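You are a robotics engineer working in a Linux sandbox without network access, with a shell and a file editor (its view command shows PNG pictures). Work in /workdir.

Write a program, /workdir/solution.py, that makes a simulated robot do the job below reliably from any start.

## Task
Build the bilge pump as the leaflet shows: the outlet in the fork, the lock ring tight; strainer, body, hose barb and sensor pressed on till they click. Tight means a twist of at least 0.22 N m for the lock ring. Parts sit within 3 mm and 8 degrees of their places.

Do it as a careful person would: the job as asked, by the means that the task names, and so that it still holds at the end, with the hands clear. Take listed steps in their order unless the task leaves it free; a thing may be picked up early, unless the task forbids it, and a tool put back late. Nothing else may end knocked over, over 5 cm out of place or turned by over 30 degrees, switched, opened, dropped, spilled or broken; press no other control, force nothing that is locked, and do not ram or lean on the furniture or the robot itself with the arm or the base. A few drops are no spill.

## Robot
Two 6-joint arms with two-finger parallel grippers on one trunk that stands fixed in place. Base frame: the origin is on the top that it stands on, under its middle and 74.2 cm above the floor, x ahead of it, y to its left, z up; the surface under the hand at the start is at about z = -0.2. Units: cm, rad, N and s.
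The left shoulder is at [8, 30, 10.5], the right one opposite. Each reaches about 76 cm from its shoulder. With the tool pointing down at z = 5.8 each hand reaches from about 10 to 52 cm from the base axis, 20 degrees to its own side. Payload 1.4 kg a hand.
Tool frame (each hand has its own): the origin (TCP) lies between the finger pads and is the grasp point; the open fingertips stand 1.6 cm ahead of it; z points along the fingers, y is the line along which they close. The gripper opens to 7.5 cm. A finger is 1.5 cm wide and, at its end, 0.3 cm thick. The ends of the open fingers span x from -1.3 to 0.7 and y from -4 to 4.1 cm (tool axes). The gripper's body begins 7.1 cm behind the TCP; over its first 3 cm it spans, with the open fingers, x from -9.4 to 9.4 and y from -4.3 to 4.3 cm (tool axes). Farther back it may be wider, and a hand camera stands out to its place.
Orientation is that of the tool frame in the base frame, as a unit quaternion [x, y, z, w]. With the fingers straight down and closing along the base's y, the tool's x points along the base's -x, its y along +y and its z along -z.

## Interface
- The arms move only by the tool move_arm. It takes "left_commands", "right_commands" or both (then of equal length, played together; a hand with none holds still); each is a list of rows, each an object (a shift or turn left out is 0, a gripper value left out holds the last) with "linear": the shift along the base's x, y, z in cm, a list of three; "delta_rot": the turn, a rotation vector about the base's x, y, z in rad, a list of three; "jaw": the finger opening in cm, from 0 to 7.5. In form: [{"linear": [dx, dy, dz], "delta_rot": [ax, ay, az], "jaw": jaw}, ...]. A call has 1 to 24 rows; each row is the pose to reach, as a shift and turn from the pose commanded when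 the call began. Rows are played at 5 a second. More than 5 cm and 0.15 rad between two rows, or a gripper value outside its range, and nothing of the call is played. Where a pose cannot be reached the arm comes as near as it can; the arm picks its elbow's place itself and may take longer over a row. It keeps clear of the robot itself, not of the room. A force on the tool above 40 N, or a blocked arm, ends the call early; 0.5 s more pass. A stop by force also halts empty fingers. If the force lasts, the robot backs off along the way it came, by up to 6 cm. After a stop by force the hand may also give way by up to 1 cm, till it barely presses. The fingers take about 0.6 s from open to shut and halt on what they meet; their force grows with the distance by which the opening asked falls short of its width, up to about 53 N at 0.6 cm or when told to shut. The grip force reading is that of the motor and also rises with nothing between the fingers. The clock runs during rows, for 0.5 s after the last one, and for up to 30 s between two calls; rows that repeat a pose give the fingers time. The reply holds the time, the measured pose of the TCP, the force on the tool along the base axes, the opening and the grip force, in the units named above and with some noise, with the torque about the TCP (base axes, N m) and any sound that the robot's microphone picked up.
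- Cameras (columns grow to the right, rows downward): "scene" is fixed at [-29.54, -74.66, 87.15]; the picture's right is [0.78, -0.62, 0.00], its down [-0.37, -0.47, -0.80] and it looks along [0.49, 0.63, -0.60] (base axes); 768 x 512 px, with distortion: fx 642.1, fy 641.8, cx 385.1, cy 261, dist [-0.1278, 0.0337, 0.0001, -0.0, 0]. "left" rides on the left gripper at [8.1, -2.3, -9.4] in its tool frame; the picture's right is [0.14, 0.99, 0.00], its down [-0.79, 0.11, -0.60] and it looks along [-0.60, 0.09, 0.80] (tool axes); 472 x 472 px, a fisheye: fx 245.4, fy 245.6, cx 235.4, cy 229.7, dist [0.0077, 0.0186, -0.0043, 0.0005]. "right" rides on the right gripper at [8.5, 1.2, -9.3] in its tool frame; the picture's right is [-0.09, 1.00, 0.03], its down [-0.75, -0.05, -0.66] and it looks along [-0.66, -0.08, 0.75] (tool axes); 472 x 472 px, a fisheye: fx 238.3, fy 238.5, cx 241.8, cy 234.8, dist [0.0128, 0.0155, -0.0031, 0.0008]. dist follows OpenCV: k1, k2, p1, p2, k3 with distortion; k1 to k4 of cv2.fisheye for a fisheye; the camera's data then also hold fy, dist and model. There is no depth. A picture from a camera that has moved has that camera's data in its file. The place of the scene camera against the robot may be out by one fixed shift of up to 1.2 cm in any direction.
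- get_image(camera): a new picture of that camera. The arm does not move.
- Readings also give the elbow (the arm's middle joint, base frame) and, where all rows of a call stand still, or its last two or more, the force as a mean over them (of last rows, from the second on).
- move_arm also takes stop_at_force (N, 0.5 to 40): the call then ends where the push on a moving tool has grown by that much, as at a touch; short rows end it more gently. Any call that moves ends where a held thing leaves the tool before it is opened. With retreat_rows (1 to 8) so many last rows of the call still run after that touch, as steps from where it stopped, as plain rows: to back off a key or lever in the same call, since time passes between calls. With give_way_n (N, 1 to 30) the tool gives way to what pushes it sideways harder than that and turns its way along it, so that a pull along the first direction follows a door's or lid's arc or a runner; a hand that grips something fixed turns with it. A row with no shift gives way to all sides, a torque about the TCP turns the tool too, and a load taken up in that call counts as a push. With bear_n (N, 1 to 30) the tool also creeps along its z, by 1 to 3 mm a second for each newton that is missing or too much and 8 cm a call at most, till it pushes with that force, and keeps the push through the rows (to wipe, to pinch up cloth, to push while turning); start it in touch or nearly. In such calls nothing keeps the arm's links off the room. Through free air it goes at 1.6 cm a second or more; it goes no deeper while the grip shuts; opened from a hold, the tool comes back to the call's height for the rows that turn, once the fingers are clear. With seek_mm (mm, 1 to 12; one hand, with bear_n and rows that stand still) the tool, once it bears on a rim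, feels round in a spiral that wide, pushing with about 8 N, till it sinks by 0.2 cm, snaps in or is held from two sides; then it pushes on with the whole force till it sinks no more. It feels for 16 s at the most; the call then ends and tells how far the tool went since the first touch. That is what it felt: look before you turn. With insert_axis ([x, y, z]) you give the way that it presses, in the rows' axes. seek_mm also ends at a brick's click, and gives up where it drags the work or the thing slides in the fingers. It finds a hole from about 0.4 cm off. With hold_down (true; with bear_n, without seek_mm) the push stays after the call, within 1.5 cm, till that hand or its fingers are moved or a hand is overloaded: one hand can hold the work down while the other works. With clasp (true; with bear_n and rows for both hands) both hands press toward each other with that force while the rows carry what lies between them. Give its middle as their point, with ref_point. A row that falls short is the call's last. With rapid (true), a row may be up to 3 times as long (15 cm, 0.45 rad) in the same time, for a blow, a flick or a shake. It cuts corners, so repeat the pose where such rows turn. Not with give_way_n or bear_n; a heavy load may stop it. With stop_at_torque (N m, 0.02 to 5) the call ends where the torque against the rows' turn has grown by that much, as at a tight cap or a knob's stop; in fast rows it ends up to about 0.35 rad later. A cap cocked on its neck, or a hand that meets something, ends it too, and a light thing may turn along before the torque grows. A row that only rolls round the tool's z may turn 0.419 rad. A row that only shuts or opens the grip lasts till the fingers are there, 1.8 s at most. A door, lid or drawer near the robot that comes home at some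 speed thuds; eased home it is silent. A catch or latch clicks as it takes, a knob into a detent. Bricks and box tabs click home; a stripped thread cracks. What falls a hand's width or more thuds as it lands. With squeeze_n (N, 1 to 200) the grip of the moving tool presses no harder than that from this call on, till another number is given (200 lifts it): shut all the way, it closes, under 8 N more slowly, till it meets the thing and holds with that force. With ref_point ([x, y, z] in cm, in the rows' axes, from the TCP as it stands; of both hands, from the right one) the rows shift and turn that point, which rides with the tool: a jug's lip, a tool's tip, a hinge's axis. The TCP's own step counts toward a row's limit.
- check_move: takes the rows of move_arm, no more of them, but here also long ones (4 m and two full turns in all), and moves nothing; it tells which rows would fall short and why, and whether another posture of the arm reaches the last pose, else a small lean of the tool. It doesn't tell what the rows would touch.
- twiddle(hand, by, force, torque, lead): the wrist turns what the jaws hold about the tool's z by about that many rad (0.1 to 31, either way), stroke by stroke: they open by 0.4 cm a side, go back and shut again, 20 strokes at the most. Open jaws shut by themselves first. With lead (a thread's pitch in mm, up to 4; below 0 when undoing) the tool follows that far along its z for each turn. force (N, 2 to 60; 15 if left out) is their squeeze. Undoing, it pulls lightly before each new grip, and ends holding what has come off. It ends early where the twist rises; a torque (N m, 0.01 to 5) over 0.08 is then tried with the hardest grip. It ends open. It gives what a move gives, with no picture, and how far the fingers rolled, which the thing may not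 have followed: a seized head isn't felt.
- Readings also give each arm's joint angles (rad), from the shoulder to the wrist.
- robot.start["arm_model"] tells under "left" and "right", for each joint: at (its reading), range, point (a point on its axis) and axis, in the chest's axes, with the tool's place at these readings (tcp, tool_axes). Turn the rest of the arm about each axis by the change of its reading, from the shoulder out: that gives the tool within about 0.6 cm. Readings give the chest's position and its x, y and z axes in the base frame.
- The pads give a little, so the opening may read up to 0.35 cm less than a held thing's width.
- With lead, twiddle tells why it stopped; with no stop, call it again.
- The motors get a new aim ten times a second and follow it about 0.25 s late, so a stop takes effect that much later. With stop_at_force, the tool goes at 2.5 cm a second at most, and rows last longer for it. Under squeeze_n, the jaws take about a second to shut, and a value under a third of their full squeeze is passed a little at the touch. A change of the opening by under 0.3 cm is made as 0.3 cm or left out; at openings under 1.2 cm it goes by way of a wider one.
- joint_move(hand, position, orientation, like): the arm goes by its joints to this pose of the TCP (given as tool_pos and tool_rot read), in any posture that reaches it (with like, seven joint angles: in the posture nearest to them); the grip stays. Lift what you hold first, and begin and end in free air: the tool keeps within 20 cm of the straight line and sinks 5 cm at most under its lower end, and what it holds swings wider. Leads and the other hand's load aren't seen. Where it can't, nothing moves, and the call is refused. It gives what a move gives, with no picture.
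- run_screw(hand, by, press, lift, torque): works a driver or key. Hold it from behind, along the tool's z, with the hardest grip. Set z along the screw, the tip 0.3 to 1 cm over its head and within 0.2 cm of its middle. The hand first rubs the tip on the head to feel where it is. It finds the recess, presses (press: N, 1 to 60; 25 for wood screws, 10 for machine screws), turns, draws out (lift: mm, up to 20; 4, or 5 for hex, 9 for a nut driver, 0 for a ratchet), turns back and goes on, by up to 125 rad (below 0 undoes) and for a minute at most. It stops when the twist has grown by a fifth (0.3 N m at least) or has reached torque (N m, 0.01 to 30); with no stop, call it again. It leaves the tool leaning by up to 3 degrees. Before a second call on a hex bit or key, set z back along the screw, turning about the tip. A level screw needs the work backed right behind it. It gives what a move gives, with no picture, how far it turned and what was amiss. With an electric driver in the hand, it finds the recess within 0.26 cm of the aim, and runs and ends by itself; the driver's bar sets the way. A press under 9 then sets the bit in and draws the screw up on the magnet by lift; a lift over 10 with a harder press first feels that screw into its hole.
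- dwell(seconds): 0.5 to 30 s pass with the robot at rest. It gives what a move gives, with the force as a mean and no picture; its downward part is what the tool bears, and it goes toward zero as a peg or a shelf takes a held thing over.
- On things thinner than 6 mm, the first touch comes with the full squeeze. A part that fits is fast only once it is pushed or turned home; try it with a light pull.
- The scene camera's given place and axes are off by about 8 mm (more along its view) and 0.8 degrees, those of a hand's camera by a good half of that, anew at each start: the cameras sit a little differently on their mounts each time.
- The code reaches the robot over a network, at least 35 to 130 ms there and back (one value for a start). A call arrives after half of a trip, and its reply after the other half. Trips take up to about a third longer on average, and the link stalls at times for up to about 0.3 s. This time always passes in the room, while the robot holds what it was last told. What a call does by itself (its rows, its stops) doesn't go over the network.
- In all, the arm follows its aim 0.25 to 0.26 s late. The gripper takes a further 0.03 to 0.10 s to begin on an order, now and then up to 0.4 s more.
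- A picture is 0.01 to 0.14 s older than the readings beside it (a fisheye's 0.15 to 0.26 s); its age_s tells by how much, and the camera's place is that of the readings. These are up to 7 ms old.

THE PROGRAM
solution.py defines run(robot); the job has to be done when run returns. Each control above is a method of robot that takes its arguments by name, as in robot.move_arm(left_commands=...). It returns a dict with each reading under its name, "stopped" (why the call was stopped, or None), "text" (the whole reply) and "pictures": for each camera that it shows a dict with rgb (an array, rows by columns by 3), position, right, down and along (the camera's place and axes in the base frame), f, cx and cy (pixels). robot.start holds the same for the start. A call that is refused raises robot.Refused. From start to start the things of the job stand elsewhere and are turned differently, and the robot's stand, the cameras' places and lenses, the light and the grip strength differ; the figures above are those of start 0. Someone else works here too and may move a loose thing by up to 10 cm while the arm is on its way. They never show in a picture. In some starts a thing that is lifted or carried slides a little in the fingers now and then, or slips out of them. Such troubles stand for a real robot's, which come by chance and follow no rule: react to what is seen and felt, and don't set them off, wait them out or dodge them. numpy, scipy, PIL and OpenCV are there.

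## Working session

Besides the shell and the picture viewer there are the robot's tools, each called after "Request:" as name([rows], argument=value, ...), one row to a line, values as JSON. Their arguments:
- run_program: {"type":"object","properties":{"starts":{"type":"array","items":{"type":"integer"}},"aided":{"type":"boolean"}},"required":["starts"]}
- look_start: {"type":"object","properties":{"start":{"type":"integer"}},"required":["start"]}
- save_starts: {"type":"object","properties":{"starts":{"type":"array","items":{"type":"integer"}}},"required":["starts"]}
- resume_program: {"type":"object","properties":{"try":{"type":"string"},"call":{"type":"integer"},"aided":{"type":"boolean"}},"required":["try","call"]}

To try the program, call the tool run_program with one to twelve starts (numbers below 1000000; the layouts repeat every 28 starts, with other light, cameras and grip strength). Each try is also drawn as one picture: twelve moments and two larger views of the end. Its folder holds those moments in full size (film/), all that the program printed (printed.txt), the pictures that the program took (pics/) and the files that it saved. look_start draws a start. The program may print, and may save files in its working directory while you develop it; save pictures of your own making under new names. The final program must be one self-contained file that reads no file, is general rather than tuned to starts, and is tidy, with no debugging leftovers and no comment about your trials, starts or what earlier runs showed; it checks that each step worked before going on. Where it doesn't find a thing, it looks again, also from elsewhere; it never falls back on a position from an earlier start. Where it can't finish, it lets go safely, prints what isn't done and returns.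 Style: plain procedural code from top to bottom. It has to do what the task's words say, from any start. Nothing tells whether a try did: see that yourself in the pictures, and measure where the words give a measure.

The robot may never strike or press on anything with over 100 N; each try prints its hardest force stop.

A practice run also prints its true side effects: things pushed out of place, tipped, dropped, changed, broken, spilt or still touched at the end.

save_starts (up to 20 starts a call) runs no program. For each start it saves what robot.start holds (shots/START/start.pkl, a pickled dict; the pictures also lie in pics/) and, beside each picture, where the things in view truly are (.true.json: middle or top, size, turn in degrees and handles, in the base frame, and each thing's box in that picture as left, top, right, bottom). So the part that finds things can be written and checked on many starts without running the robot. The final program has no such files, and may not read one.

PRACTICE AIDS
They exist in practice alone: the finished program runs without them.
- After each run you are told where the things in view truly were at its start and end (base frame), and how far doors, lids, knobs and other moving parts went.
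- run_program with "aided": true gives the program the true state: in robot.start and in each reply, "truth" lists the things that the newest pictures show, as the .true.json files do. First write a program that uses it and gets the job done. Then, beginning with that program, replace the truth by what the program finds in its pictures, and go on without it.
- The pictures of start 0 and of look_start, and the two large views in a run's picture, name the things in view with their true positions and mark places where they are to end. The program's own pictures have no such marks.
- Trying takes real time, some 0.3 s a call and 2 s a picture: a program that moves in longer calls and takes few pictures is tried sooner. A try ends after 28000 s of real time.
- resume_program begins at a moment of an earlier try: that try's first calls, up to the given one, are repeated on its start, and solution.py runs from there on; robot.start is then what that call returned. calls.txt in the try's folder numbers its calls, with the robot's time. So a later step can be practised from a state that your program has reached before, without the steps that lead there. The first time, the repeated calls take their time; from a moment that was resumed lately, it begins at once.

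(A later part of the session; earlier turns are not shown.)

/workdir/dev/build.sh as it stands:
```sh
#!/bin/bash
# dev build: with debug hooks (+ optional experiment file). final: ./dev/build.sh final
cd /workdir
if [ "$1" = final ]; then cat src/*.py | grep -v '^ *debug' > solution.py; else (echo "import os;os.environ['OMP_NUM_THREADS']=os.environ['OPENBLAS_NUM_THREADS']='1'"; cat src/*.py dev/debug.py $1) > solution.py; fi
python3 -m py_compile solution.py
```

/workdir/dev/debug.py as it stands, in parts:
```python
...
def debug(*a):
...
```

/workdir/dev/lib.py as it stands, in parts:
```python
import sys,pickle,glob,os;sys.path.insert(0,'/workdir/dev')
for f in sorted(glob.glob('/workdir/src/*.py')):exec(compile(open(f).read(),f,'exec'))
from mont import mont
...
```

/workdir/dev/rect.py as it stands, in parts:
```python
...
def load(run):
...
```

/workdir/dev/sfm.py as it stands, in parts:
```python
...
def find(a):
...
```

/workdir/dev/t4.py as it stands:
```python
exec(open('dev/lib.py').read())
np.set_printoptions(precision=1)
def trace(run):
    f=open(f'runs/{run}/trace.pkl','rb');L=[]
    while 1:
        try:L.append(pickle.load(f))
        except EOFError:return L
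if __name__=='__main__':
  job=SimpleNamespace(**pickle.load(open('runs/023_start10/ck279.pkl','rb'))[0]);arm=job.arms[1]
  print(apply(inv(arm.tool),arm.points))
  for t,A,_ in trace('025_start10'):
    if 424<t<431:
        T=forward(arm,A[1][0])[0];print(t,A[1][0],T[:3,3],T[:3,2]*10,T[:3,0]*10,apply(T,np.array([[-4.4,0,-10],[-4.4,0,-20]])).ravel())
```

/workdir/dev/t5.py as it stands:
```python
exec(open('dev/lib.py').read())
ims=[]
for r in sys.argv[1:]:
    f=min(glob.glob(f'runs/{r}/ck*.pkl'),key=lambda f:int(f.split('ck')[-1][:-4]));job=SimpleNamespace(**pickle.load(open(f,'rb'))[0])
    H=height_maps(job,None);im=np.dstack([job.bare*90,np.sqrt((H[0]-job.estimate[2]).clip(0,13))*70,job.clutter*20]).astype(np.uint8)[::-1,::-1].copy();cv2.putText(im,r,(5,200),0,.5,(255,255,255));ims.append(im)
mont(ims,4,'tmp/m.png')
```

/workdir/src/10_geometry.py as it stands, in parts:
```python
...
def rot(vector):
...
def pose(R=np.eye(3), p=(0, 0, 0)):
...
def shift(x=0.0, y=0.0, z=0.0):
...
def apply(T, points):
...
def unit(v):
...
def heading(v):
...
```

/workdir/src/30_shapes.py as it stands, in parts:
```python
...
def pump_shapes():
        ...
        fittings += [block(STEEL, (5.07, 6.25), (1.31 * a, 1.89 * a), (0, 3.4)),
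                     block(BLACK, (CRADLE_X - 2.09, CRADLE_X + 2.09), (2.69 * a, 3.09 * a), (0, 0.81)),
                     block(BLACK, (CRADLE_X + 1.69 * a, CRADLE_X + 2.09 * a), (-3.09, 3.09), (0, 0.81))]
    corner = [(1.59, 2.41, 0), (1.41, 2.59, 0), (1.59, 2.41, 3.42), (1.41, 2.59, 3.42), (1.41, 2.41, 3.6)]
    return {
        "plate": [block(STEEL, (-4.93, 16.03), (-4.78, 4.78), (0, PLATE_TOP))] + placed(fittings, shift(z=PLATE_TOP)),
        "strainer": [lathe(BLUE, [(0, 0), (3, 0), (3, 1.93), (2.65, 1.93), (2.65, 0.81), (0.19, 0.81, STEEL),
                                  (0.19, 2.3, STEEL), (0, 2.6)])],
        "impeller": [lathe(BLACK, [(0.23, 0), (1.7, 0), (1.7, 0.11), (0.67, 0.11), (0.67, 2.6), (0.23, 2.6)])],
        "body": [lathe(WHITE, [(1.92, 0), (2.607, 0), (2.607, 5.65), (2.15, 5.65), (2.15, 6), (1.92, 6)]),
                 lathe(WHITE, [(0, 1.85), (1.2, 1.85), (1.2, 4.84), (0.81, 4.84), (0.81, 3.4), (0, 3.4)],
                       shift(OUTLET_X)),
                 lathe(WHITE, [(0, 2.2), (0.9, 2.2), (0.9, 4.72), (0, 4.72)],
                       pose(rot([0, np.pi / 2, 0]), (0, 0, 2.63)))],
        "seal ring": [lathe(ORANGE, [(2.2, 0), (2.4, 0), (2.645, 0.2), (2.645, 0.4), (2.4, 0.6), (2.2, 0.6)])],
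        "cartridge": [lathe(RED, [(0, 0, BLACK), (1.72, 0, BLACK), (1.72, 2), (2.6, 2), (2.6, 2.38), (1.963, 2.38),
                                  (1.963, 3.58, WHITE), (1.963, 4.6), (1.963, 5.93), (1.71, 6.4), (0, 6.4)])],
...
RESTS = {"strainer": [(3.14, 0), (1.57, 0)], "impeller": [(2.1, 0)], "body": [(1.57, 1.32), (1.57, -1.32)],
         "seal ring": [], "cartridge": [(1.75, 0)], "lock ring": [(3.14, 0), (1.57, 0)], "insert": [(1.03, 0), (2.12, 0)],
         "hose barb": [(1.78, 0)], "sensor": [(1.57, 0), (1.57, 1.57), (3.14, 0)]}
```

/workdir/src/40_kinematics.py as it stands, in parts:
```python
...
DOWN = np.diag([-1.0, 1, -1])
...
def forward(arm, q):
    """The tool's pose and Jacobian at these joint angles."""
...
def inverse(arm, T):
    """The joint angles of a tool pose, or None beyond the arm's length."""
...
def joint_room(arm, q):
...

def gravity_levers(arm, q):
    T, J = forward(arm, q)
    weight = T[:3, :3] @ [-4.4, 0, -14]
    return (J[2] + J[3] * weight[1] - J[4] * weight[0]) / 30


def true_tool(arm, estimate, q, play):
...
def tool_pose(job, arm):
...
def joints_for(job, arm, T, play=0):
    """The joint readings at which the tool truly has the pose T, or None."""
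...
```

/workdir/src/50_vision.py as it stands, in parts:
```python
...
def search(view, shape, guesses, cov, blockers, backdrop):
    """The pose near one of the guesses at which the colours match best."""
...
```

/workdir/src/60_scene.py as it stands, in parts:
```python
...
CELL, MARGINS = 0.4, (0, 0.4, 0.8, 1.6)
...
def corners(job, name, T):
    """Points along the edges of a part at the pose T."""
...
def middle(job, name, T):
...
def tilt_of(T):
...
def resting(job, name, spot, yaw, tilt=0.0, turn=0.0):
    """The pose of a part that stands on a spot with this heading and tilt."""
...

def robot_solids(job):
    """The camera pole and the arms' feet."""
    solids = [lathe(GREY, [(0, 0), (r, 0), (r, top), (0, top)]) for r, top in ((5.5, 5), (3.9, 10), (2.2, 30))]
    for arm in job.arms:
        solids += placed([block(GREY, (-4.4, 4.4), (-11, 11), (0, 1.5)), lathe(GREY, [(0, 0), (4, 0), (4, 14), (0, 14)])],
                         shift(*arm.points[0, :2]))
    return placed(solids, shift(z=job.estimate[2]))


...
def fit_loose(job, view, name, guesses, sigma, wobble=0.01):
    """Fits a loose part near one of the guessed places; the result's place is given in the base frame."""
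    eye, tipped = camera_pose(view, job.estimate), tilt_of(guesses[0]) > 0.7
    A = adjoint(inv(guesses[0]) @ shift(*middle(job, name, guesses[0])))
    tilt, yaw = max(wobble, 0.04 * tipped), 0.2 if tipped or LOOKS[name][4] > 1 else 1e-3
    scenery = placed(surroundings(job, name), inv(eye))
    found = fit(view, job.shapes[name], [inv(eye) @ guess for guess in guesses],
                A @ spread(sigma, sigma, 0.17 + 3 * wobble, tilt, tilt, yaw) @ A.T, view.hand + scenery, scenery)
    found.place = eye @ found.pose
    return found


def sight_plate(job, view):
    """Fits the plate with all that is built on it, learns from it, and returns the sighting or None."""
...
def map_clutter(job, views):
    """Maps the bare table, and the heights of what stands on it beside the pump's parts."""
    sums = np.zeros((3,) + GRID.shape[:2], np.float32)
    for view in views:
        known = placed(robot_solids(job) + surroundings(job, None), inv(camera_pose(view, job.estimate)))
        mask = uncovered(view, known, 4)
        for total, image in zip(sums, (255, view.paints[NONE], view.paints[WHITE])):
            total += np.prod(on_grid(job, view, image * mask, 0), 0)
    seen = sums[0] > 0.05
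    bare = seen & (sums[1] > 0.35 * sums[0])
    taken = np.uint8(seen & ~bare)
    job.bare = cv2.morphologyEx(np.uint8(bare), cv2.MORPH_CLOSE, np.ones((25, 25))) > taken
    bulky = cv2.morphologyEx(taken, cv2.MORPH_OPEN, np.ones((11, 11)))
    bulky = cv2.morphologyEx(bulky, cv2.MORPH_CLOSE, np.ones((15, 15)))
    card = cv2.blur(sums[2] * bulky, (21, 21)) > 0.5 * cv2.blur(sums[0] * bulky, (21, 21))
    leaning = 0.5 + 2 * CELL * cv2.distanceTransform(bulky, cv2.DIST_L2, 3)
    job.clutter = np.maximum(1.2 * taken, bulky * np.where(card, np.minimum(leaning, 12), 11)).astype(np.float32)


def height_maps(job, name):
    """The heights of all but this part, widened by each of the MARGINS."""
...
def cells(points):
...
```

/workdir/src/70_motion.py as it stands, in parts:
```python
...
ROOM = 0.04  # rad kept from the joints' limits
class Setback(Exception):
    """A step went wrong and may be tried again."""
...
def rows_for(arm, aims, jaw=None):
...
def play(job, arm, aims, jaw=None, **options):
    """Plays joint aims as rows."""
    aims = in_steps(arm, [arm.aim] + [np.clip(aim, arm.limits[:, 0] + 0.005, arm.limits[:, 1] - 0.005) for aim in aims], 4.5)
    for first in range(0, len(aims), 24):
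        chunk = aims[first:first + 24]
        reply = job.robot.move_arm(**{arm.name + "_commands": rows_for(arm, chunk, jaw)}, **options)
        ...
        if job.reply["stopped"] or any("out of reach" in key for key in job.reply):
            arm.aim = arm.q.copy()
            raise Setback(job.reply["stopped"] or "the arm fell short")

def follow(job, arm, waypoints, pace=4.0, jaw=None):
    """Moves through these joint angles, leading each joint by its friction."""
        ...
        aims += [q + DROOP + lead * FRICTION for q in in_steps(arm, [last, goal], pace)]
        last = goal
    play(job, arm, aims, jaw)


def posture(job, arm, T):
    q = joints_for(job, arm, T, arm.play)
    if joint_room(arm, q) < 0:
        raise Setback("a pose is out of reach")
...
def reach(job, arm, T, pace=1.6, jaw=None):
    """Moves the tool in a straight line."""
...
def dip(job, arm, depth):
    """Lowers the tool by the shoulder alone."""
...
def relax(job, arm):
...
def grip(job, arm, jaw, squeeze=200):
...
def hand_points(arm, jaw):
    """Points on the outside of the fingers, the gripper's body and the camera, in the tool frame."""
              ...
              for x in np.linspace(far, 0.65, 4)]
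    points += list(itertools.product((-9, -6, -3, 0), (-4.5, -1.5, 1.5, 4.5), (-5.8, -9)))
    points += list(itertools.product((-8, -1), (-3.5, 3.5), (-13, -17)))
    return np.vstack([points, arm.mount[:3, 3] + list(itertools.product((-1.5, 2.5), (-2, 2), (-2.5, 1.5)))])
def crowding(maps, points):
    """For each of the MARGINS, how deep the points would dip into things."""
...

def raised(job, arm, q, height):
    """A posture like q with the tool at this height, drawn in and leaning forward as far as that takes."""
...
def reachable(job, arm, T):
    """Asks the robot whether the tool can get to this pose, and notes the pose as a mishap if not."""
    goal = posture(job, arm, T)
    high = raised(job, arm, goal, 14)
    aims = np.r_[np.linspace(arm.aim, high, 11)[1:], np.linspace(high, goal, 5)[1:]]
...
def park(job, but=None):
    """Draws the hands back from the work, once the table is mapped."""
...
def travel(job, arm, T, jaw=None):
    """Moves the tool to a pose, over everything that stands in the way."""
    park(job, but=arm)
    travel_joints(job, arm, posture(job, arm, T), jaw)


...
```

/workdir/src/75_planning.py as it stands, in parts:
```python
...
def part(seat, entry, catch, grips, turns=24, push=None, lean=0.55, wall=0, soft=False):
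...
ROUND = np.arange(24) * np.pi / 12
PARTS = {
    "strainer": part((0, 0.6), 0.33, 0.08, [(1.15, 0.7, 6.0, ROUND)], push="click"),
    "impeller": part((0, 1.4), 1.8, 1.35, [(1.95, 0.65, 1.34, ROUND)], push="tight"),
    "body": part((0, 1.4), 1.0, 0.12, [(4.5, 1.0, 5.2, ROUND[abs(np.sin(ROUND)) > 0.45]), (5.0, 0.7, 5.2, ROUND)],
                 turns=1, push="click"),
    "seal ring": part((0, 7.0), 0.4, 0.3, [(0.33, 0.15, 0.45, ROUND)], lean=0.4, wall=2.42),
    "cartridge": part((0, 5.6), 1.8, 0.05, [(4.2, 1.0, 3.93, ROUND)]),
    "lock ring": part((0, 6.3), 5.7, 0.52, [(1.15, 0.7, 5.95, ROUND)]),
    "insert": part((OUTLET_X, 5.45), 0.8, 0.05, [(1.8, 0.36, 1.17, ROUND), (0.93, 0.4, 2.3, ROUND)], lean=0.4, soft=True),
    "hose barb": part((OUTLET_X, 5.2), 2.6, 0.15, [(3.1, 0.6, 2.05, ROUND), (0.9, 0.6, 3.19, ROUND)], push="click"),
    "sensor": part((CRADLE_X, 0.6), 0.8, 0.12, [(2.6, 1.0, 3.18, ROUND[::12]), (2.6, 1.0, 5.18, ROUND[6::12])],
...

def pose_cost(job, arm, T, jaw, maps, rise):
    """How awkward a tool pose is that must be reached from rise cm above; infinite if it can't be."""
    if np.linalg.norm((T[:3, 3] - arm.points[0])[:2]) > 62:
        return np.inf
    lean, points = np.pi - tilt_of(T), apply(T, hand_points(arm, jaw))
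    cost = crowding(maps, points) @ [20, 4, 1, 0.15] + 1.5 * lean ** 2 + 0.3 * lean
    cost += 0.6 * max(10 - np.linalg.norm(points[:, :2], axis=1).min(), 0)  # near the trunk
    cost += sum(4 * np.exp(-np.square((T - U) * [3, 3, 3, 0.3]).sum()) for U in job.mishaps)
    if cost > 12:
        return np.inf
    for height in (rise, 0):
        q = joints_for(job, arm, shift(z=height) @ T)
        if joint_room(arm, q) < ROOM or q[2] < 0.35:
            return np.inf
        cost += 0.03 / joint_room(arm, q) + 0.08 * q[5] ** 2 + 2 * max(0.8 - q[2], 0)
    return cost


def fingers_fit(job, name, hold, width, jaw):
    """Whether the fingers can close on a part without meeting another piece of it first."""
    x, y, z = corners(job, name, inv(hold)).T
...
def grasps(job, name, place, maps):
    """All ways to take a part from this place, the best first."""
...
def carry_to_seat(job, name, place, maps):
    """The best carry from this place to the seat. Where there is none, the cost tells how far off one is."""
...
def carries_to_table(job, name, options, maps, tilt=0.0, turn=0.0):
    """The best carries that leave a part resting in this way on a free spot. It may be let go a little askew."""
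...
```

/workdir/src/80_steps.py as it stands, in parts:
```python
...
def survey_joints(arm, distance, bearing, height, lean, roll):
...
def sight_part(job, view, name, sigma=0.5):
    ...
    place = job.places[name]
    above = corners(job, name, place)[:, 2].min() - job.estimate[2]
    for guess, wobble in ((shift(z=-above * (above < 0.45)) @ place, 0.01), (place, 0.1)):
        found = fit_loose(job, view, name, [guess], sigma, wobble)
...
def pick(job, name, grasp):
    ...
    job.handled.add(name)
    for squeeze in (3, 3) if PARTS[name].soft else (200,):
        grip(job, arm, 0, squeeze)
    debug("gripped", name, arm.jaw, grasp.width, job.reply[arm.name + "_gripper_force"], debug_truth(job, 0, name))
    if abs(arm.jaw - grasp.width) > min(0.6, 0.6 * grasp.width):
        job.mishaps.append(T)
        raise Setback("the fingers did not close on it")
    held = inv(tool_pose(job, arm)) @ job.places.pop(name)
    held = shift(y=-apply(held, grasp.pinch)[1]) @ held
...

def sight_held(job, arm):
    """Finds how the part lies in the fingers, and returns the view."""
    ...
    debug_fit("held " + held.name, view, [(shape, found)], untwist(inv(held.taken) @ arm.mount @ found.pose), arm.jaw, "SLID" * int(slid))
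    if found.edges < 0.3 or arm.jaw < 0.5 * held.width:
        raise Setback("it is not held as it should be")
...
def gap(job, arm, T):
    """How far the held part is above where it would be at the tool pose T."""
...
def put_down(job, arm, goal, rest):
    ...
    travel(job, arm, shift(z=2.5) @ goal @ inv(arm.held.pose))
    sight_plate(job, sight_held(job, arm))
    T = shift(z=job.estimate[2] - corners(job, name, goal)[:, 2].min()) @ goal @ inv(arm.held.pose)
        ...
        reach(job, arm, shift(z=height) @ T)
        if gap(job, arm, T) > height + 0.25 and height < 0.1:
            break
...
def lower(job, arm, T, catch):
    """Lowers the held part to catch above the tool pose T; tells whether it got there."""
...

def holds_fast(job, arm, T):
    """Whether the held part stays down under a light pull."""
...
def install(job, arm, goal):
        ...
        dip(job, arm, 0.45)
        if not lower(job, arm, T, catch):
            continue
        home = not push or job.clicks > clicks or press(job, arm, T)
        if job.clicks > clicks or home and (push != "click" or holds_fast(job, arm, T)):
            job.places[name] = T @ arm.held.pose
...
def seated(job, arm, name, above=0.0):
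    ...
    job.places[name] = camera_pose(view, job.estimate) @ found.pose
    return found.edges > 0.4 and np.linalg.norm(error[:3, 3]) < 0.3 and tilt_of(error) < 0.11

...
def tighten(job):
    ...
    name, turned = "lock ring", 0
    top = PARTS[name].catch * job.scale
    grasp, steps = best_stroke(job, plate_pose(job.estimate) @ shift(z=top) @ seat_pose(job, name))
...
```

View /workdir/tmp/m.png

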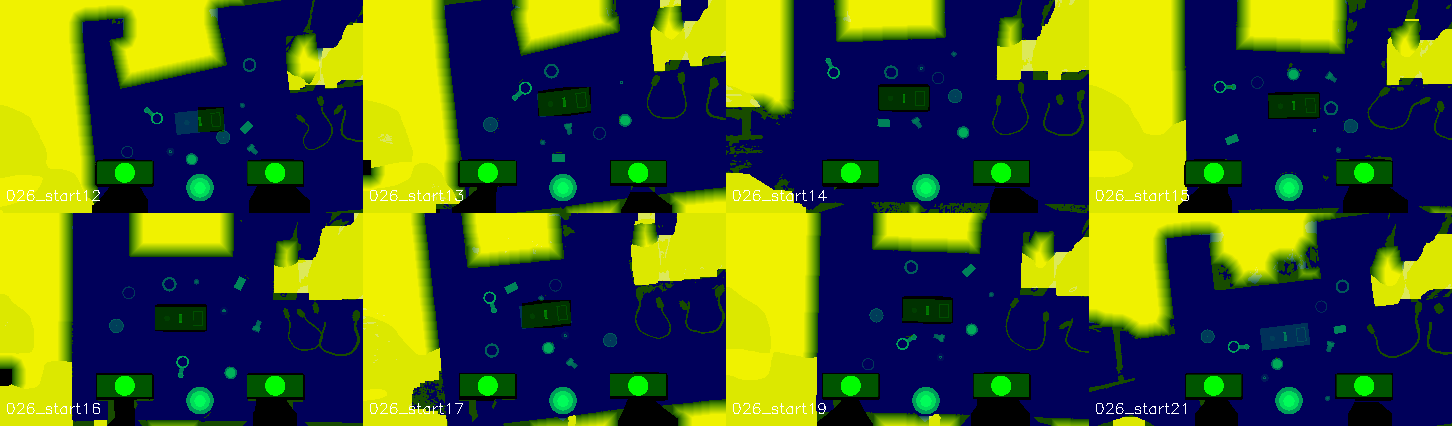

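```bash
cd /workdir && cat > dev/t6.py <<'E'
__name__='x';exec(open('dev/t4.py').read())
job=SimpleNamespace(**pickle.load(open('runs/026_start16/ck395.pkl','rb'))[0]);arm=job.arms[1];H=height_maps(job,None)
for t,A,_ in trace('026_start16'):
    if 486<t<499:
        T=true_tool(arm,job.estimate,A[1][0],0);P=apply(T,np.array([[-9,0,-9],[-8,0,-13],[-8,0,-17],[-8,0,-24]]));print(t,T[:3,3],np.array(A[1][2]),P.ravel(),H[0][cells(P)])
print(A[1][0],T)
E
python3 dev/t6.py; ls runs/026_start16/film
```

```text
486.9 [ 31.2 -24.1   5.9] [ 0.4 -1.2  2.8] [ 42.  -30.2   8.8  42.6 -31.6  12.6  44.1 -33.3  15.9  46.8 -36.3  21.7] [ 0.6  0.6 10.4 10.4]
488.9 [ 30.6 -23.7   6.1] [ 2.6 -1.2  2.2] [ 41.3 -30.    9.   42.  -31.4  12.8  43.5 -33.1  16.1  46.1 -36.1  21.9] [ 0.6  0.6 10.4 10.4]
489.9 [ 30.7 -23.8   5.9] [ 2.7 -3.  14. ] [ 41.4 -30.    8.8  42.1 -31.4  12.6  43.5 -33.1  15.9  46.1 -36.1  21.7] [ 0.6  0.6 10.4 10.4]
491.6 [ 30.7 -23.7   5.9] [ 0.4 -3.1 12.7] [ 41.4 -29.9   8.8  42.1 -31.4  12.6  43.6 -33.1  15.9  46.2 -36.   21.7] [ 0.6  0.6 10.4 10.4]
492.8 [ 30.7 -23.8   5.6] [ 1.1 -3.8 20. ] [ 41.4 -30.    8.6  42.  -31.4  12.5  43.4 -33.1  15.8  45.9 -36.1  21.6] [ 0.6  0.6 10.4 10.4]
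496.5 [ 30.6 -23.8   5.5] [ 1.  -3.9 21.7] [ 41.3 -29.9   8.5  41.9 -31.4  12.4  43.3 -33.1  15.7  45.8 -36.   21.5] [ 0.6  0.6 10.4 10.4]
497.4 [ 30.7 -23.8   6.5] [-3.8 -2.9 25.1] [ 41.7 -30.    8.4  42.7 -31.5  12.1  44.5 -33.2  15.2  47.6 -36.2  20.7] [ 0.6  0.6 10.4 10.4]
498.6 [ 30.8 -23.8   7.6] [ 2.9 -1.1  3.8] [ 41.8 -30.1   8.7  43.1 -31.5  12.3  45.  -33.3  15.4  48.5 -36.3  20.6] [ 0.6 10.4 10.4 10.4]
[-0.3 -0.2  1.8  1.4  1.6 -0. ] [[ -0.7   0.5  -0.5  30.8]
 [  0.3   0.9   0.4 -23.8]
 [  0.6   0.2  -0.8   7.6]
 [  0.    0.    0.    1. ]]
00_0s.png
01_37s.png
02_67s.png
03_101s.png
04_129s.png
05_179s.png
06_226s.png
07_315s.png
08_389s.png
09_532s.png
10_624s.png
11_700s.png
```

```bash
cd /workdir && cat > dev/x11.py <<'E'
def survey(job):
    arm=job.arms[0];follow(job,arm,[survey_joints(arm,25,-.3,10,0,0)]);follow(job,job.arms[1],[job.arms[1].rest]);R=np.random.default_rng(0);L=[]
    while len(L)<700:
        if len(L)%2:p=np.r_[arm.points[0,:2],0]+rot([0,0,R.uniform(-1.8,1)])@[R.uniform(4,11),0,R.uniform(1,8)]
        else:p=rot([0,0,R.uniform(0,1.8)])@[R.uniform(5,14),0,R.uniform(1,8)]
        q=inverse(arm,pose(rot([*R.normal(0,.25,2),0])@rot([0,0,R.uniform(-3,3)])@DOWN,p))
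        if joint_room(arm,q)<.02:continue
        aims=np.linspace(arm.aim,q,36)[-24:]
        try:r=job.robot.check_move(left_commands=rows_for(arm,aims))
        except Exception as e:debug(e);continue
        L.append((aims,r['text']))
    pickle.dump((arm,L),open('L.pkl','wb'));raise Setback('end')
E
dev/build.sh dev/x11.py
```

```text
(no output)
```

Request:
run_program(starts=[12], aided=true)

```text
start 12: the program ran to its end; ended at 111 s after 702 calls; force stops 0; side effects: none; picture: runs/027_start12/film.png
truly, at the start (base frame, cm): impeller middle [14.7, 11.5, 0.4], turned -78.0 degrees; seal ring middle [14.9, 28.8, -0.5], turned -94.0 degrees; motor cartridge middle [11.6, 3.0, 2.2], turned 25.0 degrees; non-return insert middle [32.9, -17.5, 0.3], turned -89.0 degrees; strainer base middle [20.1, -9.7, 0.4], turned 84.0 degrees; pump body middle [29.2, 18.1, 2.0], turned 50.0 degrees; lock ring middle [48.9, -20.7, 0.2], turned -138.0 degrees; hose barb middle [15.0, -21.4, 0.6], turned -135.0 degrees; water level sensor middle [23.9, -19.1, 0.9], turned -135.0 degrees; red plug middle [27.3, -40.1, 0.0], turned -45.0 degrees; leaflet middle [54.1, 11.7, 13.1], turned -78.0 degrees; red plug middle [34.2, -48.3, 0.0], turned -77.0 degrees; red lead middle [21.1, -47.4, -0.5]; blue plug middle [30.6, -55.2, 0.0], turned -126.0 degrees
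truly, at the end (base frame, cm): impeller middle [14.7, 11.5, 0.4], turned -78.0 degrees; seal ring middle [14.9, 28.8, -0.5], turned -94.0 degrees; motor cartridge middle [11.6, 3.0, 2.2], turned 25.0 degrees; non-return insert middle [32.9, -17.5, 0.3], turned -89.0 degrees; strainer base middle [20.1, -9.7, 0.4], turned 84.0 degrees; pump body middle [29.2, 18.1, 2.0], turned 50.0 degrees; lock ring middle [48.9, -20.7, 0.2], turned -138.0 degrees; hose barb middle [15.0, -21.4, 0.6], turned -135.0 degrees; water level sensor middle [23.9, -19.1, 0.9], turned -135.0 degrees; red plug middle [27.3, -40.1, 0.0], turned -45.0 degrees; red lead middle [21.1, -47.4, -0.5]; red plug middle [34.2, -48.3, 0.0], turned -77.0 degrees; leaflet middle [54.1, 11.7, 13.1], turned -78.0 degrees; blue plug middle [30.6, -55.2, 0.0], turned -126.0 degrees
Stopped: end
Not fitted: strainer, impeller, body, seal ring, cartridge, lock ring, insert, hose barb, sensor
```

```bash
cd /workdir && cat > dev/t7.py <<'E'
exec(open('dev/lib.py').read())
import re,collections
np.set_printoptions(precision=1)
arm,L=pickle.load(open('runs/027_start12/L.pkl','rb'));B=[];OK=[];c=collections.Counter()
for i,(aims,t) in enumerate(L):
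    m=re.search(r'\(row (\d+): ([^;]*)',t)
    if not m:OK.append(aims[-1]);c['ok',i%2]+=1;continue
    k=int(m.group(1))-1;c[m.group(2),i%2]+=1
    if k>0 and 'body' in m.group(2):B.append((i%2,(aims[k]+aims[k-1])/2));OK.append(aims[k-1])
print(c,arm.points,arm.given_mount[:3,3])
if __name__=='__main__':
 for g in (0,1):
  for _,q in [b for b in B if b[0]==g][:14]:
    T=forward(arm,q)[0];print(g,*(apply(T,np.array([[0,0,0],[8,-2,-9.4],[-4.4,0,-8],[-4.4,0,-17]]))-(arm.points[0]*[1,1,0] if g==0 else 0)))
E
python3 dev/t7.py
```

```text
Counter({("the arm would meet the robot's body", 1): 333, ("the arm would meet the robot's body", 0): 225, ('ok', 0): 124, ('ok', 1): 17, ('joint 6 at its end (1 is at the shoulder)', 0): 1}) [[ 6.  30.   6.4]
 [ 8.  30.  10.5]
 [19.2 29.9 34.4]
 [44.4 29.7 36.4]
 [48.3 29.6 29. ]
 [44.3 29.6 25.5]] [ 7.8 -1.2 -9.4]
0 [  6.1 -22.9   3.5] [ 12.7 -20.   13.6] [  1.1 -24.1  11. ] [  0.3 -24.6  19.9]
0 [  0.9 -22.6   2.9] [ -4.3 -17.9  13.2] [  3.6 -27.2  10.3] [  4.2 -28.2  19.2]
0 [  7.5 -24.7   5.5] [  8.2 -18.9  16.6] [  4.1 -30.   12.1] [  2.7 -31.8  20.8]
0 [  2.2 -19.9   3.7] [  8.6 -16.6  14. ] [ -0.9 -24.3  11.1] [ -0.3 -26.7  19.7]
0 [ -1.3 -17.6   4. ] [  8.3 -15.   11.6] [ -4.4 -14.4  12. ] [ -3.  -12.   20.6]
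0 [  1.4 -23.9   3.9] [ -5.7 -27.2  13.7] [  6.1 -23.1  11.7] [  6.5 -23.2  20.7]
0 [ -6.8 -22.    5. ] [ -2.7 -10.4   7.4] [ -6.5 -20.5  14. ] [ -4.  -15.6  21.1]
0 [  2.1 -22.2   4.8] [  2.5 -16.8  16. ] [  4.2 -28.3  11.2] [  6.5 -30.4  19.7]
0 [  3.8 -23.9   4. ] [ -0.2 -16.4  13.2] [  2.5 -28.6  11.7] [  0.8 -29.   20.5]
0 [  0.6 -22.4   4.9] [ -1.7 -13.5  13.4] [  1.6 -25.7  13.4] [  2.2 -24.6  22.3]
0 [  7.9 -25.    4.7] [ 13.  -21.5  15.5] [  1.4 -22.6  10.6] [ -1.3 -20.3  18.9]
0 [  3.6 -25.3   3.8] [ -4.3 -29.1  12.7] [  7.5 -24.7  12.1] [  7.  -24.9  21. ]
0 [  2.6 -24.9   3.7] [  9.6 -18.7  12. ] [ -1.7 -24.3  11.7] [ -1.8 -22.3  20.5]
0 [ -0.7 -22.9   4. ] [-10.6 -23.3  11.7] [  2.  -23.4  12.7] [  0.3 -23.2  21.6]
1 [14.  34.1  8.9] [ 5.7 32.8 18.2] [17.9 35.7 17. ] [17.4 37.1 25.8]
1 [16.8 23.7  8.2] [ 8.5 25.6 17.3] [18.1 17.8 15. ] [16.5 14.8 23.3]
1 [ 8.9 18.3  9.2] [10.2 28.  16.9] [ 5.9 16.2 17.6] [ 5.  18.1 26.3]
1 [15.6 28.   6.1] [10.7 22.5 16.2] [19.8 30.9 13.6] [20.4 31.5 22.6]
1 [10.5 17.6  8.6] [ 4.2 25.1 16.3] [ 9.2 13.5 16.7] [ 6.7 13.8 25.3]
1 [ 8.7 17.1  7.4] [10.7 23.9 17.7] [ 5.9 12.5 14.8] [ 5.5 11.6 23.8]
1 [12.4 23.   8.5] [ 9.1 28.6 19.2] [13.7 17.4 15.6] [14.  15.8 24.5]
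1 [13.4 33.6  3.1] [12.  25.8 12.8] [19.  35.9  9.9] [21.9 35.1 18.4]
1 [15.  32.2 10.2] [ 6.6 32.9 19.4] [18.8 30.1 18.2] [18.6 29.6 27.2]
1 [14.6 36.   6.5] [14.5 26.5 14.6] [15.2 39.1 15. ] [14.7 37.8 23.9]
1 [17.  26.3  9.3] [ 8.5 27.6 18.3] [20.1 22.6 17. ] [19.3 21.2 25.9]
1 [16.4 34.6  6.5] [11.4 40.8 16.2] [20.2 31.9 14.4] [21.5 32.9 23.2]
1 [12.2 19.1  6.6] [13.8 12.  16.7] [17.5 23.3 12.6] [21.2 23.9 20.8]
1 [16.8 28.4  9.1] [16.  20.  18.4] [19.6 32.  17. ] [20.5 31.7 26. ]
```

```bash
cd /workdir && cat > dev/t8.py <<'E'
__name__='x';exec(open('dev/t7.py').read())
HP=np.array(list(itertools.product((-9,-6.7,-4.4,-2,0,2,4,6,8,10),(-4,-2,0,2,4),(1.5,0,-2,-4,-6,-8,-10,-12,-14,-17,-20,-24))),float)
def seg(P,a,b):
    t=np.clip((P-a)@(b-a)/((b-a)@(b-a)),0,1);return np.linalg.norm(P-a-t[:,None]*(b-a),axis=1)
def feats(q,HP=HP):
    P=apply(forward(arm,q)[0],HP);b,s,e=arm.points[:3];R=rot(arm.axes[0]*(q-arm.at)[0]);s2=b+R@(s-b);e2=s2+R@rot(arm.axes[1]*(q-arm.at)[1])@(e-s)
    return np.array([seg(P,b*[1,1,0],b),seg(P,b,s2),seg(P,s2,e2),seg(P,np.zeros(3),np.array([0,0,40.])),seg(P,np.zeros(3),np.array([0,0,8.]))]).ravel()
FO=np.array([feats(q) for q in OK]);FB=np.array([feats(q) for g,q in B]);rad=np.quantile(FO,.004,axis=0);left=np.ones(len(FB),bool)
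for _ in range(9):
    ex=(FB[left]<rad+.5).sum(0);i=ex.argmax();print(['col','neck','upper','pole','polebase'][i//len(HP)],HP[i%len(HP)],rad[i].round(1),ex[i]);left&=FB[:,i]>=rad[i]+.5
print(left.sum(),len(left))
for aims,t in L[1::2]:
    if 'short' not in t:T=forward(arm,aims[-1])[0];print(np.hypot(*(T[:2,3]-[6,30])).round(1),T[2,3].round(1),(np.pi-tilt_of(T)).round(2),aims[-1].round(2).tolist())
E
python3 dev/t8.py | tail -27
```

```text
upper [  8.  -2. -12.] 5.6 66
neck [ 0.  4. -2.] 5.5 57
polebase [-6.7 -4.  -6. ] 5.6 55
neck [ 0. -4. -4.] 5.9 43
neck [-2.  4. -8.] 7.7 31
neck [ 8. -2. -6.] 4.2 28
polebase [-2.  0. -6.] 9.2 27
polebase [-4.4  4.  -8. ] 8.3 21
upper [-2. -4. -8.] 8.1 16
214 558
10.4 4.9 0.37 [0.23, -0.17, 2.41, 1.21, 1.38, 0.35]
10.6 2.1 0.3 [1.04, -0.09, 2.44, 1.09, 1.53, 0.39]
10.9 5.0 0.4 [-0.64, -0.14, 2.38, 1.3, 1.52, 1.02]
10.3 7.7 0.35 [-1.25, -0.2, 2.3, 1.39, 1.55, 0.74]
9.1 2.0 0.46 [-0.09, 0.04, 2.42, 1.14, 1.53, 0.31]
9.9 7.8 0.5 [-0.94, -0.05, 2.24, 1.41, 1.37, -0.45]
9.9 4.3 0.45 [0.73, -0.08, 2.36, 1.29, 1.72, 0.93]
9.0 6.7 0.12 [0.54, -0.46, 2.43, 1.26, 1.49, 0.21]
10.2 3.6 0.53 [-0.43, 0.03, 2.37, 1.27, 1.52, 0.91]
9.7 2.0 0.49 [0.06, -0.0, 2.47, 1.15, 1.46, 0.77]
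8.7 1.3 0.26 [-0.31, -0.25, 2.56, 1.05, 1.72, 0.48]
10.0 7.7 0.44 [0.3, -0.07, 2.25, 1.4, 1.61, -0.29]
10.0 5.9 0.15 [0.75, -0.46, 2.46, 1.19, 1.43, 0.16]
10.4 1.8 0.38 [-0.46, -0.23, 2.6, 1.02, 1.27, 0.4]
10.8 5.8 0.11 [0.28, -0.36, 2.41, 1.19, 1.53, 0.32]
9.8 7.3 0.32 [-0.14, -0.32, 2.4, 1.31, 1.36, 0.33]
9.2 1.0 0.2 [0.29, -0.4, 2.62, 1.0, 1.75, 0.55]
```

```bash
cd /workdir && cat > dev/t8.py <<'E'
__name__='x';exec(open('dev/t7.py').read())
from scipy.optimize import least_squares
Q=np.array([q for g,q in B]+OK);nb=len(B);TT=np.array([forward(arm,q)[0] for q in Q]);b,s,e=arm.points[:3]
S2=np.array([b+rot(arm.axes[0]*(q-arm.at)[0])@(s-b) for q in Q]);E2=S2+[rot(arm.axes[0]*(q-arm.at)[0])@rot(arm.axes[1]*(q-arm.at)[1])@(e-s) for q in Q]
def seg(P,a,b):
    a=a+0*S2;d=(b-a)[:,None];P=P-a[:,None];t=np.clip((P*d).sum(2)/(d*d).sum(2),0,1);return np.linalg.norm(P-t[...,None]*d,axis=2)
def clear(x,full=False):
    H=x[:24].reshape(6,4);H=np.vstack([H,H[:4]*[1,-1,1,1]]);P=np.einsum('nij,kj->nki',TT[:,:3,:3],H[:,:3])+TT[:,None,:3,3]
    D=np.array([seg(P,b*[1,1,0],b+[0,0,x[29]]),seg(P,b,S2),seg(P,S2,E2),seg(P,np.zeros(3),np.array([0,0,40.])),seg(P,np.zeros(3),np.array([0,0,x[30]]))])-x[24:29,None,None]-H[:,3]
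    return D if full else D.min((0,2))
x0=np.array([0,4,0,1.2,-2,4,-4,3,-4.4,3,-8,5,-4.4,0,-16,4,8,-1.2,-9.4,3,-4.4,0,-24,4,4.5,4.5,4,3,5.5,0,6.])
def res(x):
    c=clear(x);return np.r_[c[:nb],np.minimum(c[nb:]-.1,0),.15*(x-x0)]
x=least_squares(res,x0,loss='soft_l1',f_scale=.4).x;c=clear(x);print(x[:24].reshape(6,4),x[24:],np.quantile(c[:nb],[0,.02,.1,.5,.9,.98,1]),np.quantile(c[nb:],[0,.02,.1]))
D=clear(x,1)[:,:nb];print((D==D.min((0,2))[None,:,None]).sum(1))
E
OMP_NUM_THREADS=1 python3 dev/t8.py | tail -11
```

```text
[[ -0.7   3.5  -1.5   2.5]
 [ -0.1   5.1  -5.3   2. ]
 [ -6.9   4.1  -5.5   2.8]
 [ -3.9  -0.  -15.5   2.9]
 [  7.7  -2.1  -6.8   1.4]
 [ -6.3  -0.9 -24.    1.8]] [ 4.7  3.7  2.1  0.3  3.5 -1.1  6.3] [-1.2 -0.8 -0.4  0.   0.9  2.2  4.1] [-1.2 -0.4 -0.1]
[[  1   1   0   0   1   0   0   0   0   0]
 [ 44  80   6   0 107   0  27  43   2   0]
 [  0   0   0   0  23   0   0   0   0   0]
 [  0   0  13   0   5   4   0   0  18   0]
 [  6   0  29   0  11   0  27  23  87   0]]
```

```bash
cd /workdir && cat > dev/ed.py <<'E'
import glob
def rep(old,new,count=1):
    hits=[f for f in glob.glob('/workdir/src/*.py') if old in open(f).read()]
    assert len(hits)==1,(old,hits);s=open(hits[0]).read();assert count==0 or s.count(old)==count,(old,s.count(old));open(hits[0],'w').write(s.replace(old,new))
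def fun(name,new):
    "replace a whole top-level function"
    hits=[f for f in glob.glob('/workdir/src/*.py') if '\ndef '+name+'(' in open(f).read()];assert len(hits)==1,name
    s=open(hits[0]).read();a=s.index('\ndef '+name+'(')+1;b=s.find('\n\n\n',a)
    open(hits[0],'w').write(s[:a]+(new.strip('\n')+(s[b:] if b>0 else '\n') if new else s[b+3:]))
E
cat > tmp/e.py <<'E'
exec(open('dev/ed.py').read())
rep("(0.23, 0), (1.7, 0), (1.7, 0.11), (0.67, 0.11), (0.67, 2.6), (0.23, 2.6)","(0.23, 0), (1.68, 0), (1.68, 0.11), (0.66, 0.11), (0.66, 2.58), (0.23, 2.58)")
rep('"hose barb": [(1.78, 0)]','"hose barb": [(1.795, 0)]')
rep('part((0, 6.3), 5.7, 0.52,','part((0, 6.42), 5.6, 0.68,')
rep('top = PARTS[name].catch * job.scale','top = PARTS[name].catch * job.scale - 0.15')
rep('(1.8, 0.36, 1.17, ROUND)','(1.85, 0.3, 1.17, ROUND)')
rep('(3.1, 0.6, 2.05, ROUND)','(3.1, 0.6, 1.9, ROUND)')
rep('''def gravity_levers(''','''def self_room(arm, q, T):
    """The room in cm between the hand at the tool pose T and the robot's own foot, upper arm and trunk."""
    base, shoulder, elbow = arm.points[:3]
    swing, lean = (rot(axis * angle) for axis, angle in zip(arm.axes[:2], q - arm.at))
    upper = base + (shoulder - base + np.outer((0, 0.2, 0.4), lean @ (elbow - shoulder))) @ swing.T
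    body = np.vstack([base, upper, np.outer((3, 6.3, 11, 16, 21), [0, 0, 1])])
    hand = np.array([(-0.7, 3.5, -1.5), (-0.7, -3.5, -1.5), (0, 5.1, -5.3), (0, -5.1, -5.3), (-6.9, 4.1, -5.5),
                     (-6.9, -4.1, -5.5), (-4, 0, -15.5), (-5, 0, -24), arm.given_mount[:3, 3] + [0, 0, 2.2]])
    distances = np.linalg.norm(apply(T, hand)[:, None] - body, axis=2) - [3.8, 3.8, 2.6, 2.6, 3.6, 3.6, 1.2, 1.2, 1.2]
    return (distances.min(1) - [2.5, 2.5, 2, 2, 2.8, 2.8, 3.5, 3, 1.5]).min()


def gravity_levers(''')
fun('pose_cost','''
def pose_cost(job, arm, T, jaw, maps, rise):
    """How awkward a tool pose is that must be reached from rise cm above; infinite if it can't be."""
    if np.linalg.norm((T[:3, 3] - arm.points[0])[:2]) > 62:
        return np.inf
    lean, line_of_sight = np.pi - tilt_of(T), np.linspace([0, 0, 2], arm.mount[:3, 3], 9)[4:8]
    cost = crowding(maps, apply(T, hand_points(arm, jaw))) @ [20, 4, 1, 0.15] + 1.5 * lean ** 2 + 0.3 * lean
    cost += crowding(maps, apply(T, line_of_sight) - [0, 0, 1]) @ [2, 0, 1, 0]
    cost += sum(4 * np.exp(-np.square((T - U)[:2] * [3, 3, 3, 0.3]).sum()) for U in job.mishaps)
    if cost > 12:
        return np.inf
    for U in (shift(z=rise) @ T, T):
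        q = joints_for(job, arm, U)
        if joint_room(arm, q) < ROOM or q[2] < 0.35:
            return np.inf
        cost += 0.03 / joint_room(arm, q) + 0.08 * q[5] ** 2 + 2 * max(0.8 - q[2], 0)
        if U[0, 3] < 25:
            cost += 1.5 * max(1.8 - self_room(arm, q), 0) ** 2
    return cost if cost < 25 else np.inf
''')
rep('def self_room(arm, q, T):','def self_room(arm, q):');rep('between the hand at the tool pose T and','between the hand and');rep('apply(T, hand)[:, None] - body, axis=2) - [3.8, 3.8, 2.6, 2.6, 3.6, 3.6, 1.2, 1.2, 1.2]','apply(forward(arm, q)[0], hand)[:, None] - body, axis=2)\n    distances -= [3.8, 3.8, 2.6, 2.6, 3.6, 3.6, 1.2, 1.2, 1.2]')
fun('raised','''
def raised(arm, q, height):
    """A posture like q with the tool at this height, leaning forward and nearer to mid reach as far as that takes."""
    T = forward(arm, q)[0]
    if T[2, 3] >= height:
        return q
    outward = (T[:3, 3] - arm.points[0]) * [1, 1, 0]
    step = unit(outward) * (1 if np.linalg.norm(outward) < 18 else -0.5)
    for k in range(12):
        R = rot(np.cross(unit(outward), [0, 0, 0.04 * k])) @ T[:3, :3]
        high = inverse(arm, pose(R, np.r_[T[:2, 3], height] + k * step))
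        if joint_room(arm, high) > ROOM and self_room(arm, high) > 2:
            return high
    return raised(arm, q, height - 2)
''')
rep('raised(job, arm, ','raised(arm, ',0)
rep('''    points += list(itertools.product((-9, -6, -3, 0), (-4.5, -1.5, 1.5, 4.5), (-5.8, -9)))
    points += list(itertools.product((-8, -1), (-3.5, 3.5), (-13, -17)))''','''    points += list(itertools.product((-9.4, -6, -3, 0.4), (-5, -1.7, 1.7, 5), (-5.8, -8, -10)))
    points += list(itertools.product((-8.5, -0.5), (-3.5, 0, 3.5), (-13, -17, -21)))''')
rep('''    goal = posture(job, arm, T)
    high =''','''    park(job, but=arm)
    goal = posture(job, arm, T)
    high =''')
rep('''        last = goal
    play(job, arm, aims, jaw)
''','''        last = goal
    play(job, arm, aims, jaw)
    if np.linalg.norm((forward(arm, last)[0] - forward(arm, arm.q)[0])[:3, 3]) > 1.3:
        job.mishaps.append(true_tool(arm, job.estimate, last, 0))
        relax(job, arm)
        raise Setback("the hand is blocked")
''')
rep('''            arm.aim = arm.q.copy()
''','''            if "left the tool" not in str(reply["stopped"]):
                job.mishaps.append(true_tool(arm, job.estimate, aims[-1], 0))
            arm.aim = arm.q.copy()
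''')
rep('''    card = cv2.blur(sums[2] * bulky, (21, 21)) > 0.5 * cv2.blur(sums[0] * bulky, (21, 21))
    leaning = 0.5 + 2 * CELL * cv2.distanceTransform(bulky, cv2.DIST_L2, 3)
    job.clutter = np.maximum(1.2 * taken, bulky * np.where(card, np.minimum(leaning, 12), 11)).astype(np.float32)''','''    card = cv2.blur(sums[2] * bulky, (51, 51)) > 0.5 * cv2.blur(sums[0] * bulky, (51, 51))
    leaning = bulky * np.minimum(0.5 + 2 * CELL * cv2.distanceTransform(bulky, cv2.DIST_L2, 3), 12)
    boxes = 11 * cv2.dilate(bulky * ~card, np.ones((7, 7)))
    job.clutter = np.max([1.2 * taken, leaning, boxes], 0).astype(np.float32)''')
rep('''def robot_solids(''','''def settled(job, name, T):
    """The resting pose on the table that is nearest to the pose T."""
    spot = np.r_[middle(job, name, T)[:2], job.estimate[2]]
    poses = [resting(job, name, spot, heading(T[:, 0]))]
    for tilt, _ in RESTS[name]:
        yaw = heading(T[:, 2])
        poses.append(resting(job, name, spot, yaw, tilt, heading((rot([0, -tilt, 0]) @ rot([0, 0, -yaw]) @ T[:3, :3])[:, 0])))
    return min(poses, key=lambda U: abs(tilt_of(U) - tilt_of(T)))


def robot_solids(''')
rep("max(wobble, 0.04 * tipped)","max(wobble, 0.025 * tipped)")
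rep('''    above = corners(job, name, place)[:, 2].min() - job.estimate[2]
    for guess, wobble in ((shift(z=-above * (above < 0.45)) @ place, 0.01), (place, 0.1)):''','''    for guess, wobble in ((settled(job, name, place), 0.01), (place, 0.1)):''')
rep('''    for squeeze in (3, 3) if PARTS[name].soft else (200,):
        grip(job, arm, 0, squeeze)
''','''    for squeeze in (3, 3) if PARTS[name].soft else (200,):
        grip(job, arm, 0, squeeze)
    if PARTS[name].soft and arm.jaw > grasp.width + 0.4:  # caught by its flange
        grip(job, arm, grasp.jaw)
        dip(job, arm, -0.3)
        grip(job, arm, 0, 3)
''')
fun('holds_fast','''
def holds_fast(job, arm):
    """Whether the held part stays down under a light pull."""
    T = tool_pose(job, arm)
    reach(job, arm, shift(z=0.7) @ T)
    return gap(job, arm, T) < 0.35
''')
rep('''        if not lower(job, arm, T, catch):
''','''        if not lower(job, arm, T, catch) and not holds_fast(job, arm):
''')
rep('holds_fast(job, arm, T)):','holds_fast(job, arm)):')
rep('''    return found.edges > 0.4 and np.linalg.norm(error[:3, 3]) < 0.3 and tilt_of(error) < 0.11''','''    return found.score > 0.12 and np.linalg.norm(middle(job, name, found.pose - seat)) < 0.3 and tilt_of(error) < 0.12''')
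rep('''def sight_held(job, arm):''','''def sight_held(job, arm, least=0.3):''')
rep("if found.edges < 0.3 or arm.jaw","if found.edges < least or arm.jaw")
rep("sight_plate(job, sight_held(job, arm))","sight_plate(job, sight_held(job, arm, 0))")
rep("if gap(job, arm, T) > height + 0.25 and height < 0.1:","if gap(job, arm, T) > height + (0.25 if height < 0.1 else 0.6):")
E
python3 tmp/e.py && dev/build.sh; for s in 12 16 21; do OMP_NUM_THREADS=1 python3 dev/t2.py runs/026_start$s/ck3[0-9].pkl; done; grep -c SLID runs/026*/log.txt; grep SLID runs/026_start{13,14,16,19,21}/log.txt | head
```

```text
runs/026_start12/ck35.pkl stra r0.3 | impe l0.2 | body l0.5 | seal l6.4 | cart l0.4 | lock r1.0 | inse r0.7 | hose l1.6(6s)>[15.  2.]/1.79 r3.1>[ 29. -28.]/0.30 r0.7 | sens r0.6
runs/026_start16/ck35.pkl stra l0.3 | impe l0.8 | body l0.4 | seal l0.6 | cart l0.5 | lock l0.7 | inse r1.0 | hose r13.4>[19. 11.]/0.42 l0.5 | sens r0.6
runs/026_start21/ck35.pkl stra l0.3 | impe r0.5 | body l0.3 | seal r0.8 | cart l0.4 | lock r1.4 | inse l0.7 | hose r3.1(3s)>[34. 21.]/0.30 l0.6 | sens r0.6
runs/026_start12/log.txt:0
runs/026_start13/log.txt:0
runs/026_start14/log.txt:1
runs/026_start15/log.txt:1
runs/026_start16/log.txt:0
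runs/026_start17/log.txt:1
runs/026_start19/log.txt:0
runs/026_start21/log.txt:0
runs/026_start14/log.txt:128 #14 held impeller c0.80 e0.62 n98 [ 0.035  0.017  0.061 -0.049 -0.097 -0.003] 1.16 SLID
```

```bash
cd /workdir && cat > tmp/e.py <<'E'
exec(open('dev/ed.py').read())
fun('next_carry','''
def next_carry(job, name):
    """Where to take a part next: to its seat, or to a spot from which that is easier."""
    maps, place = height_maps(job, name), job.places[name]
    best = direct = carry_to_seat(job, name, place, maps)
    if direct.cost < 6:
        return direct
    options, turn = grasps(job, name, place, maps), -heading(-place[2]) if tilt_of(place) > 0.7 else 0
    for rest in [(0, turn)] + [rest for rest in RESTS[name] if rest[0] < tilt_of(place) + 0.3]:
        least = direct.cost - 2
        for carry in carries_to_table(job, name, options, maps, *rest):
            if carry.cost < least - 0.5:
                cost = carry.cost + carry_to_seat(job, name, carry.rest, maps).cost
                if cost < least:
                    least, best = cost, carry
        if best.grasp and best.grasp.cost < 4:
            break
    return best
''')
E
python3 tmp/e.py && dev/build.sh; for s in 16 14 17; do OMP_NUM_THREADS=1 python3 dev/t2.py runs/026_start$s/ck3[0-9].pkl; done
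```

```text
runs/026_start16/ck35.pkl stra l0.3 | impe l0.8 | body l0.4 | seal l0.6 | cart l0.5 | lock l0.7 | inse r1.0 | hose r13.4>[19. 11.]/0.42 l0.5 | sens r0.6
runs/026_start14/ck35.pkl stra l0.8 | impe l0.8 | body l0.6 | seal l1.1 | cart l0.8 | lock l0.7 | inse r1.0 | hose l3.0(4s)>[22. -5.]/0.30 l0.6 | sens l0.6
runs/026_start17/ck35.pkl stra l0.8 | impe l0.3 | body l0.6 | seal l0.8 | cart l0.4 | lock l0.8 | inse l0.7 | hose r3.1(2s)>[15.  0.]/0.15 l0.5 | sens l0.7
```

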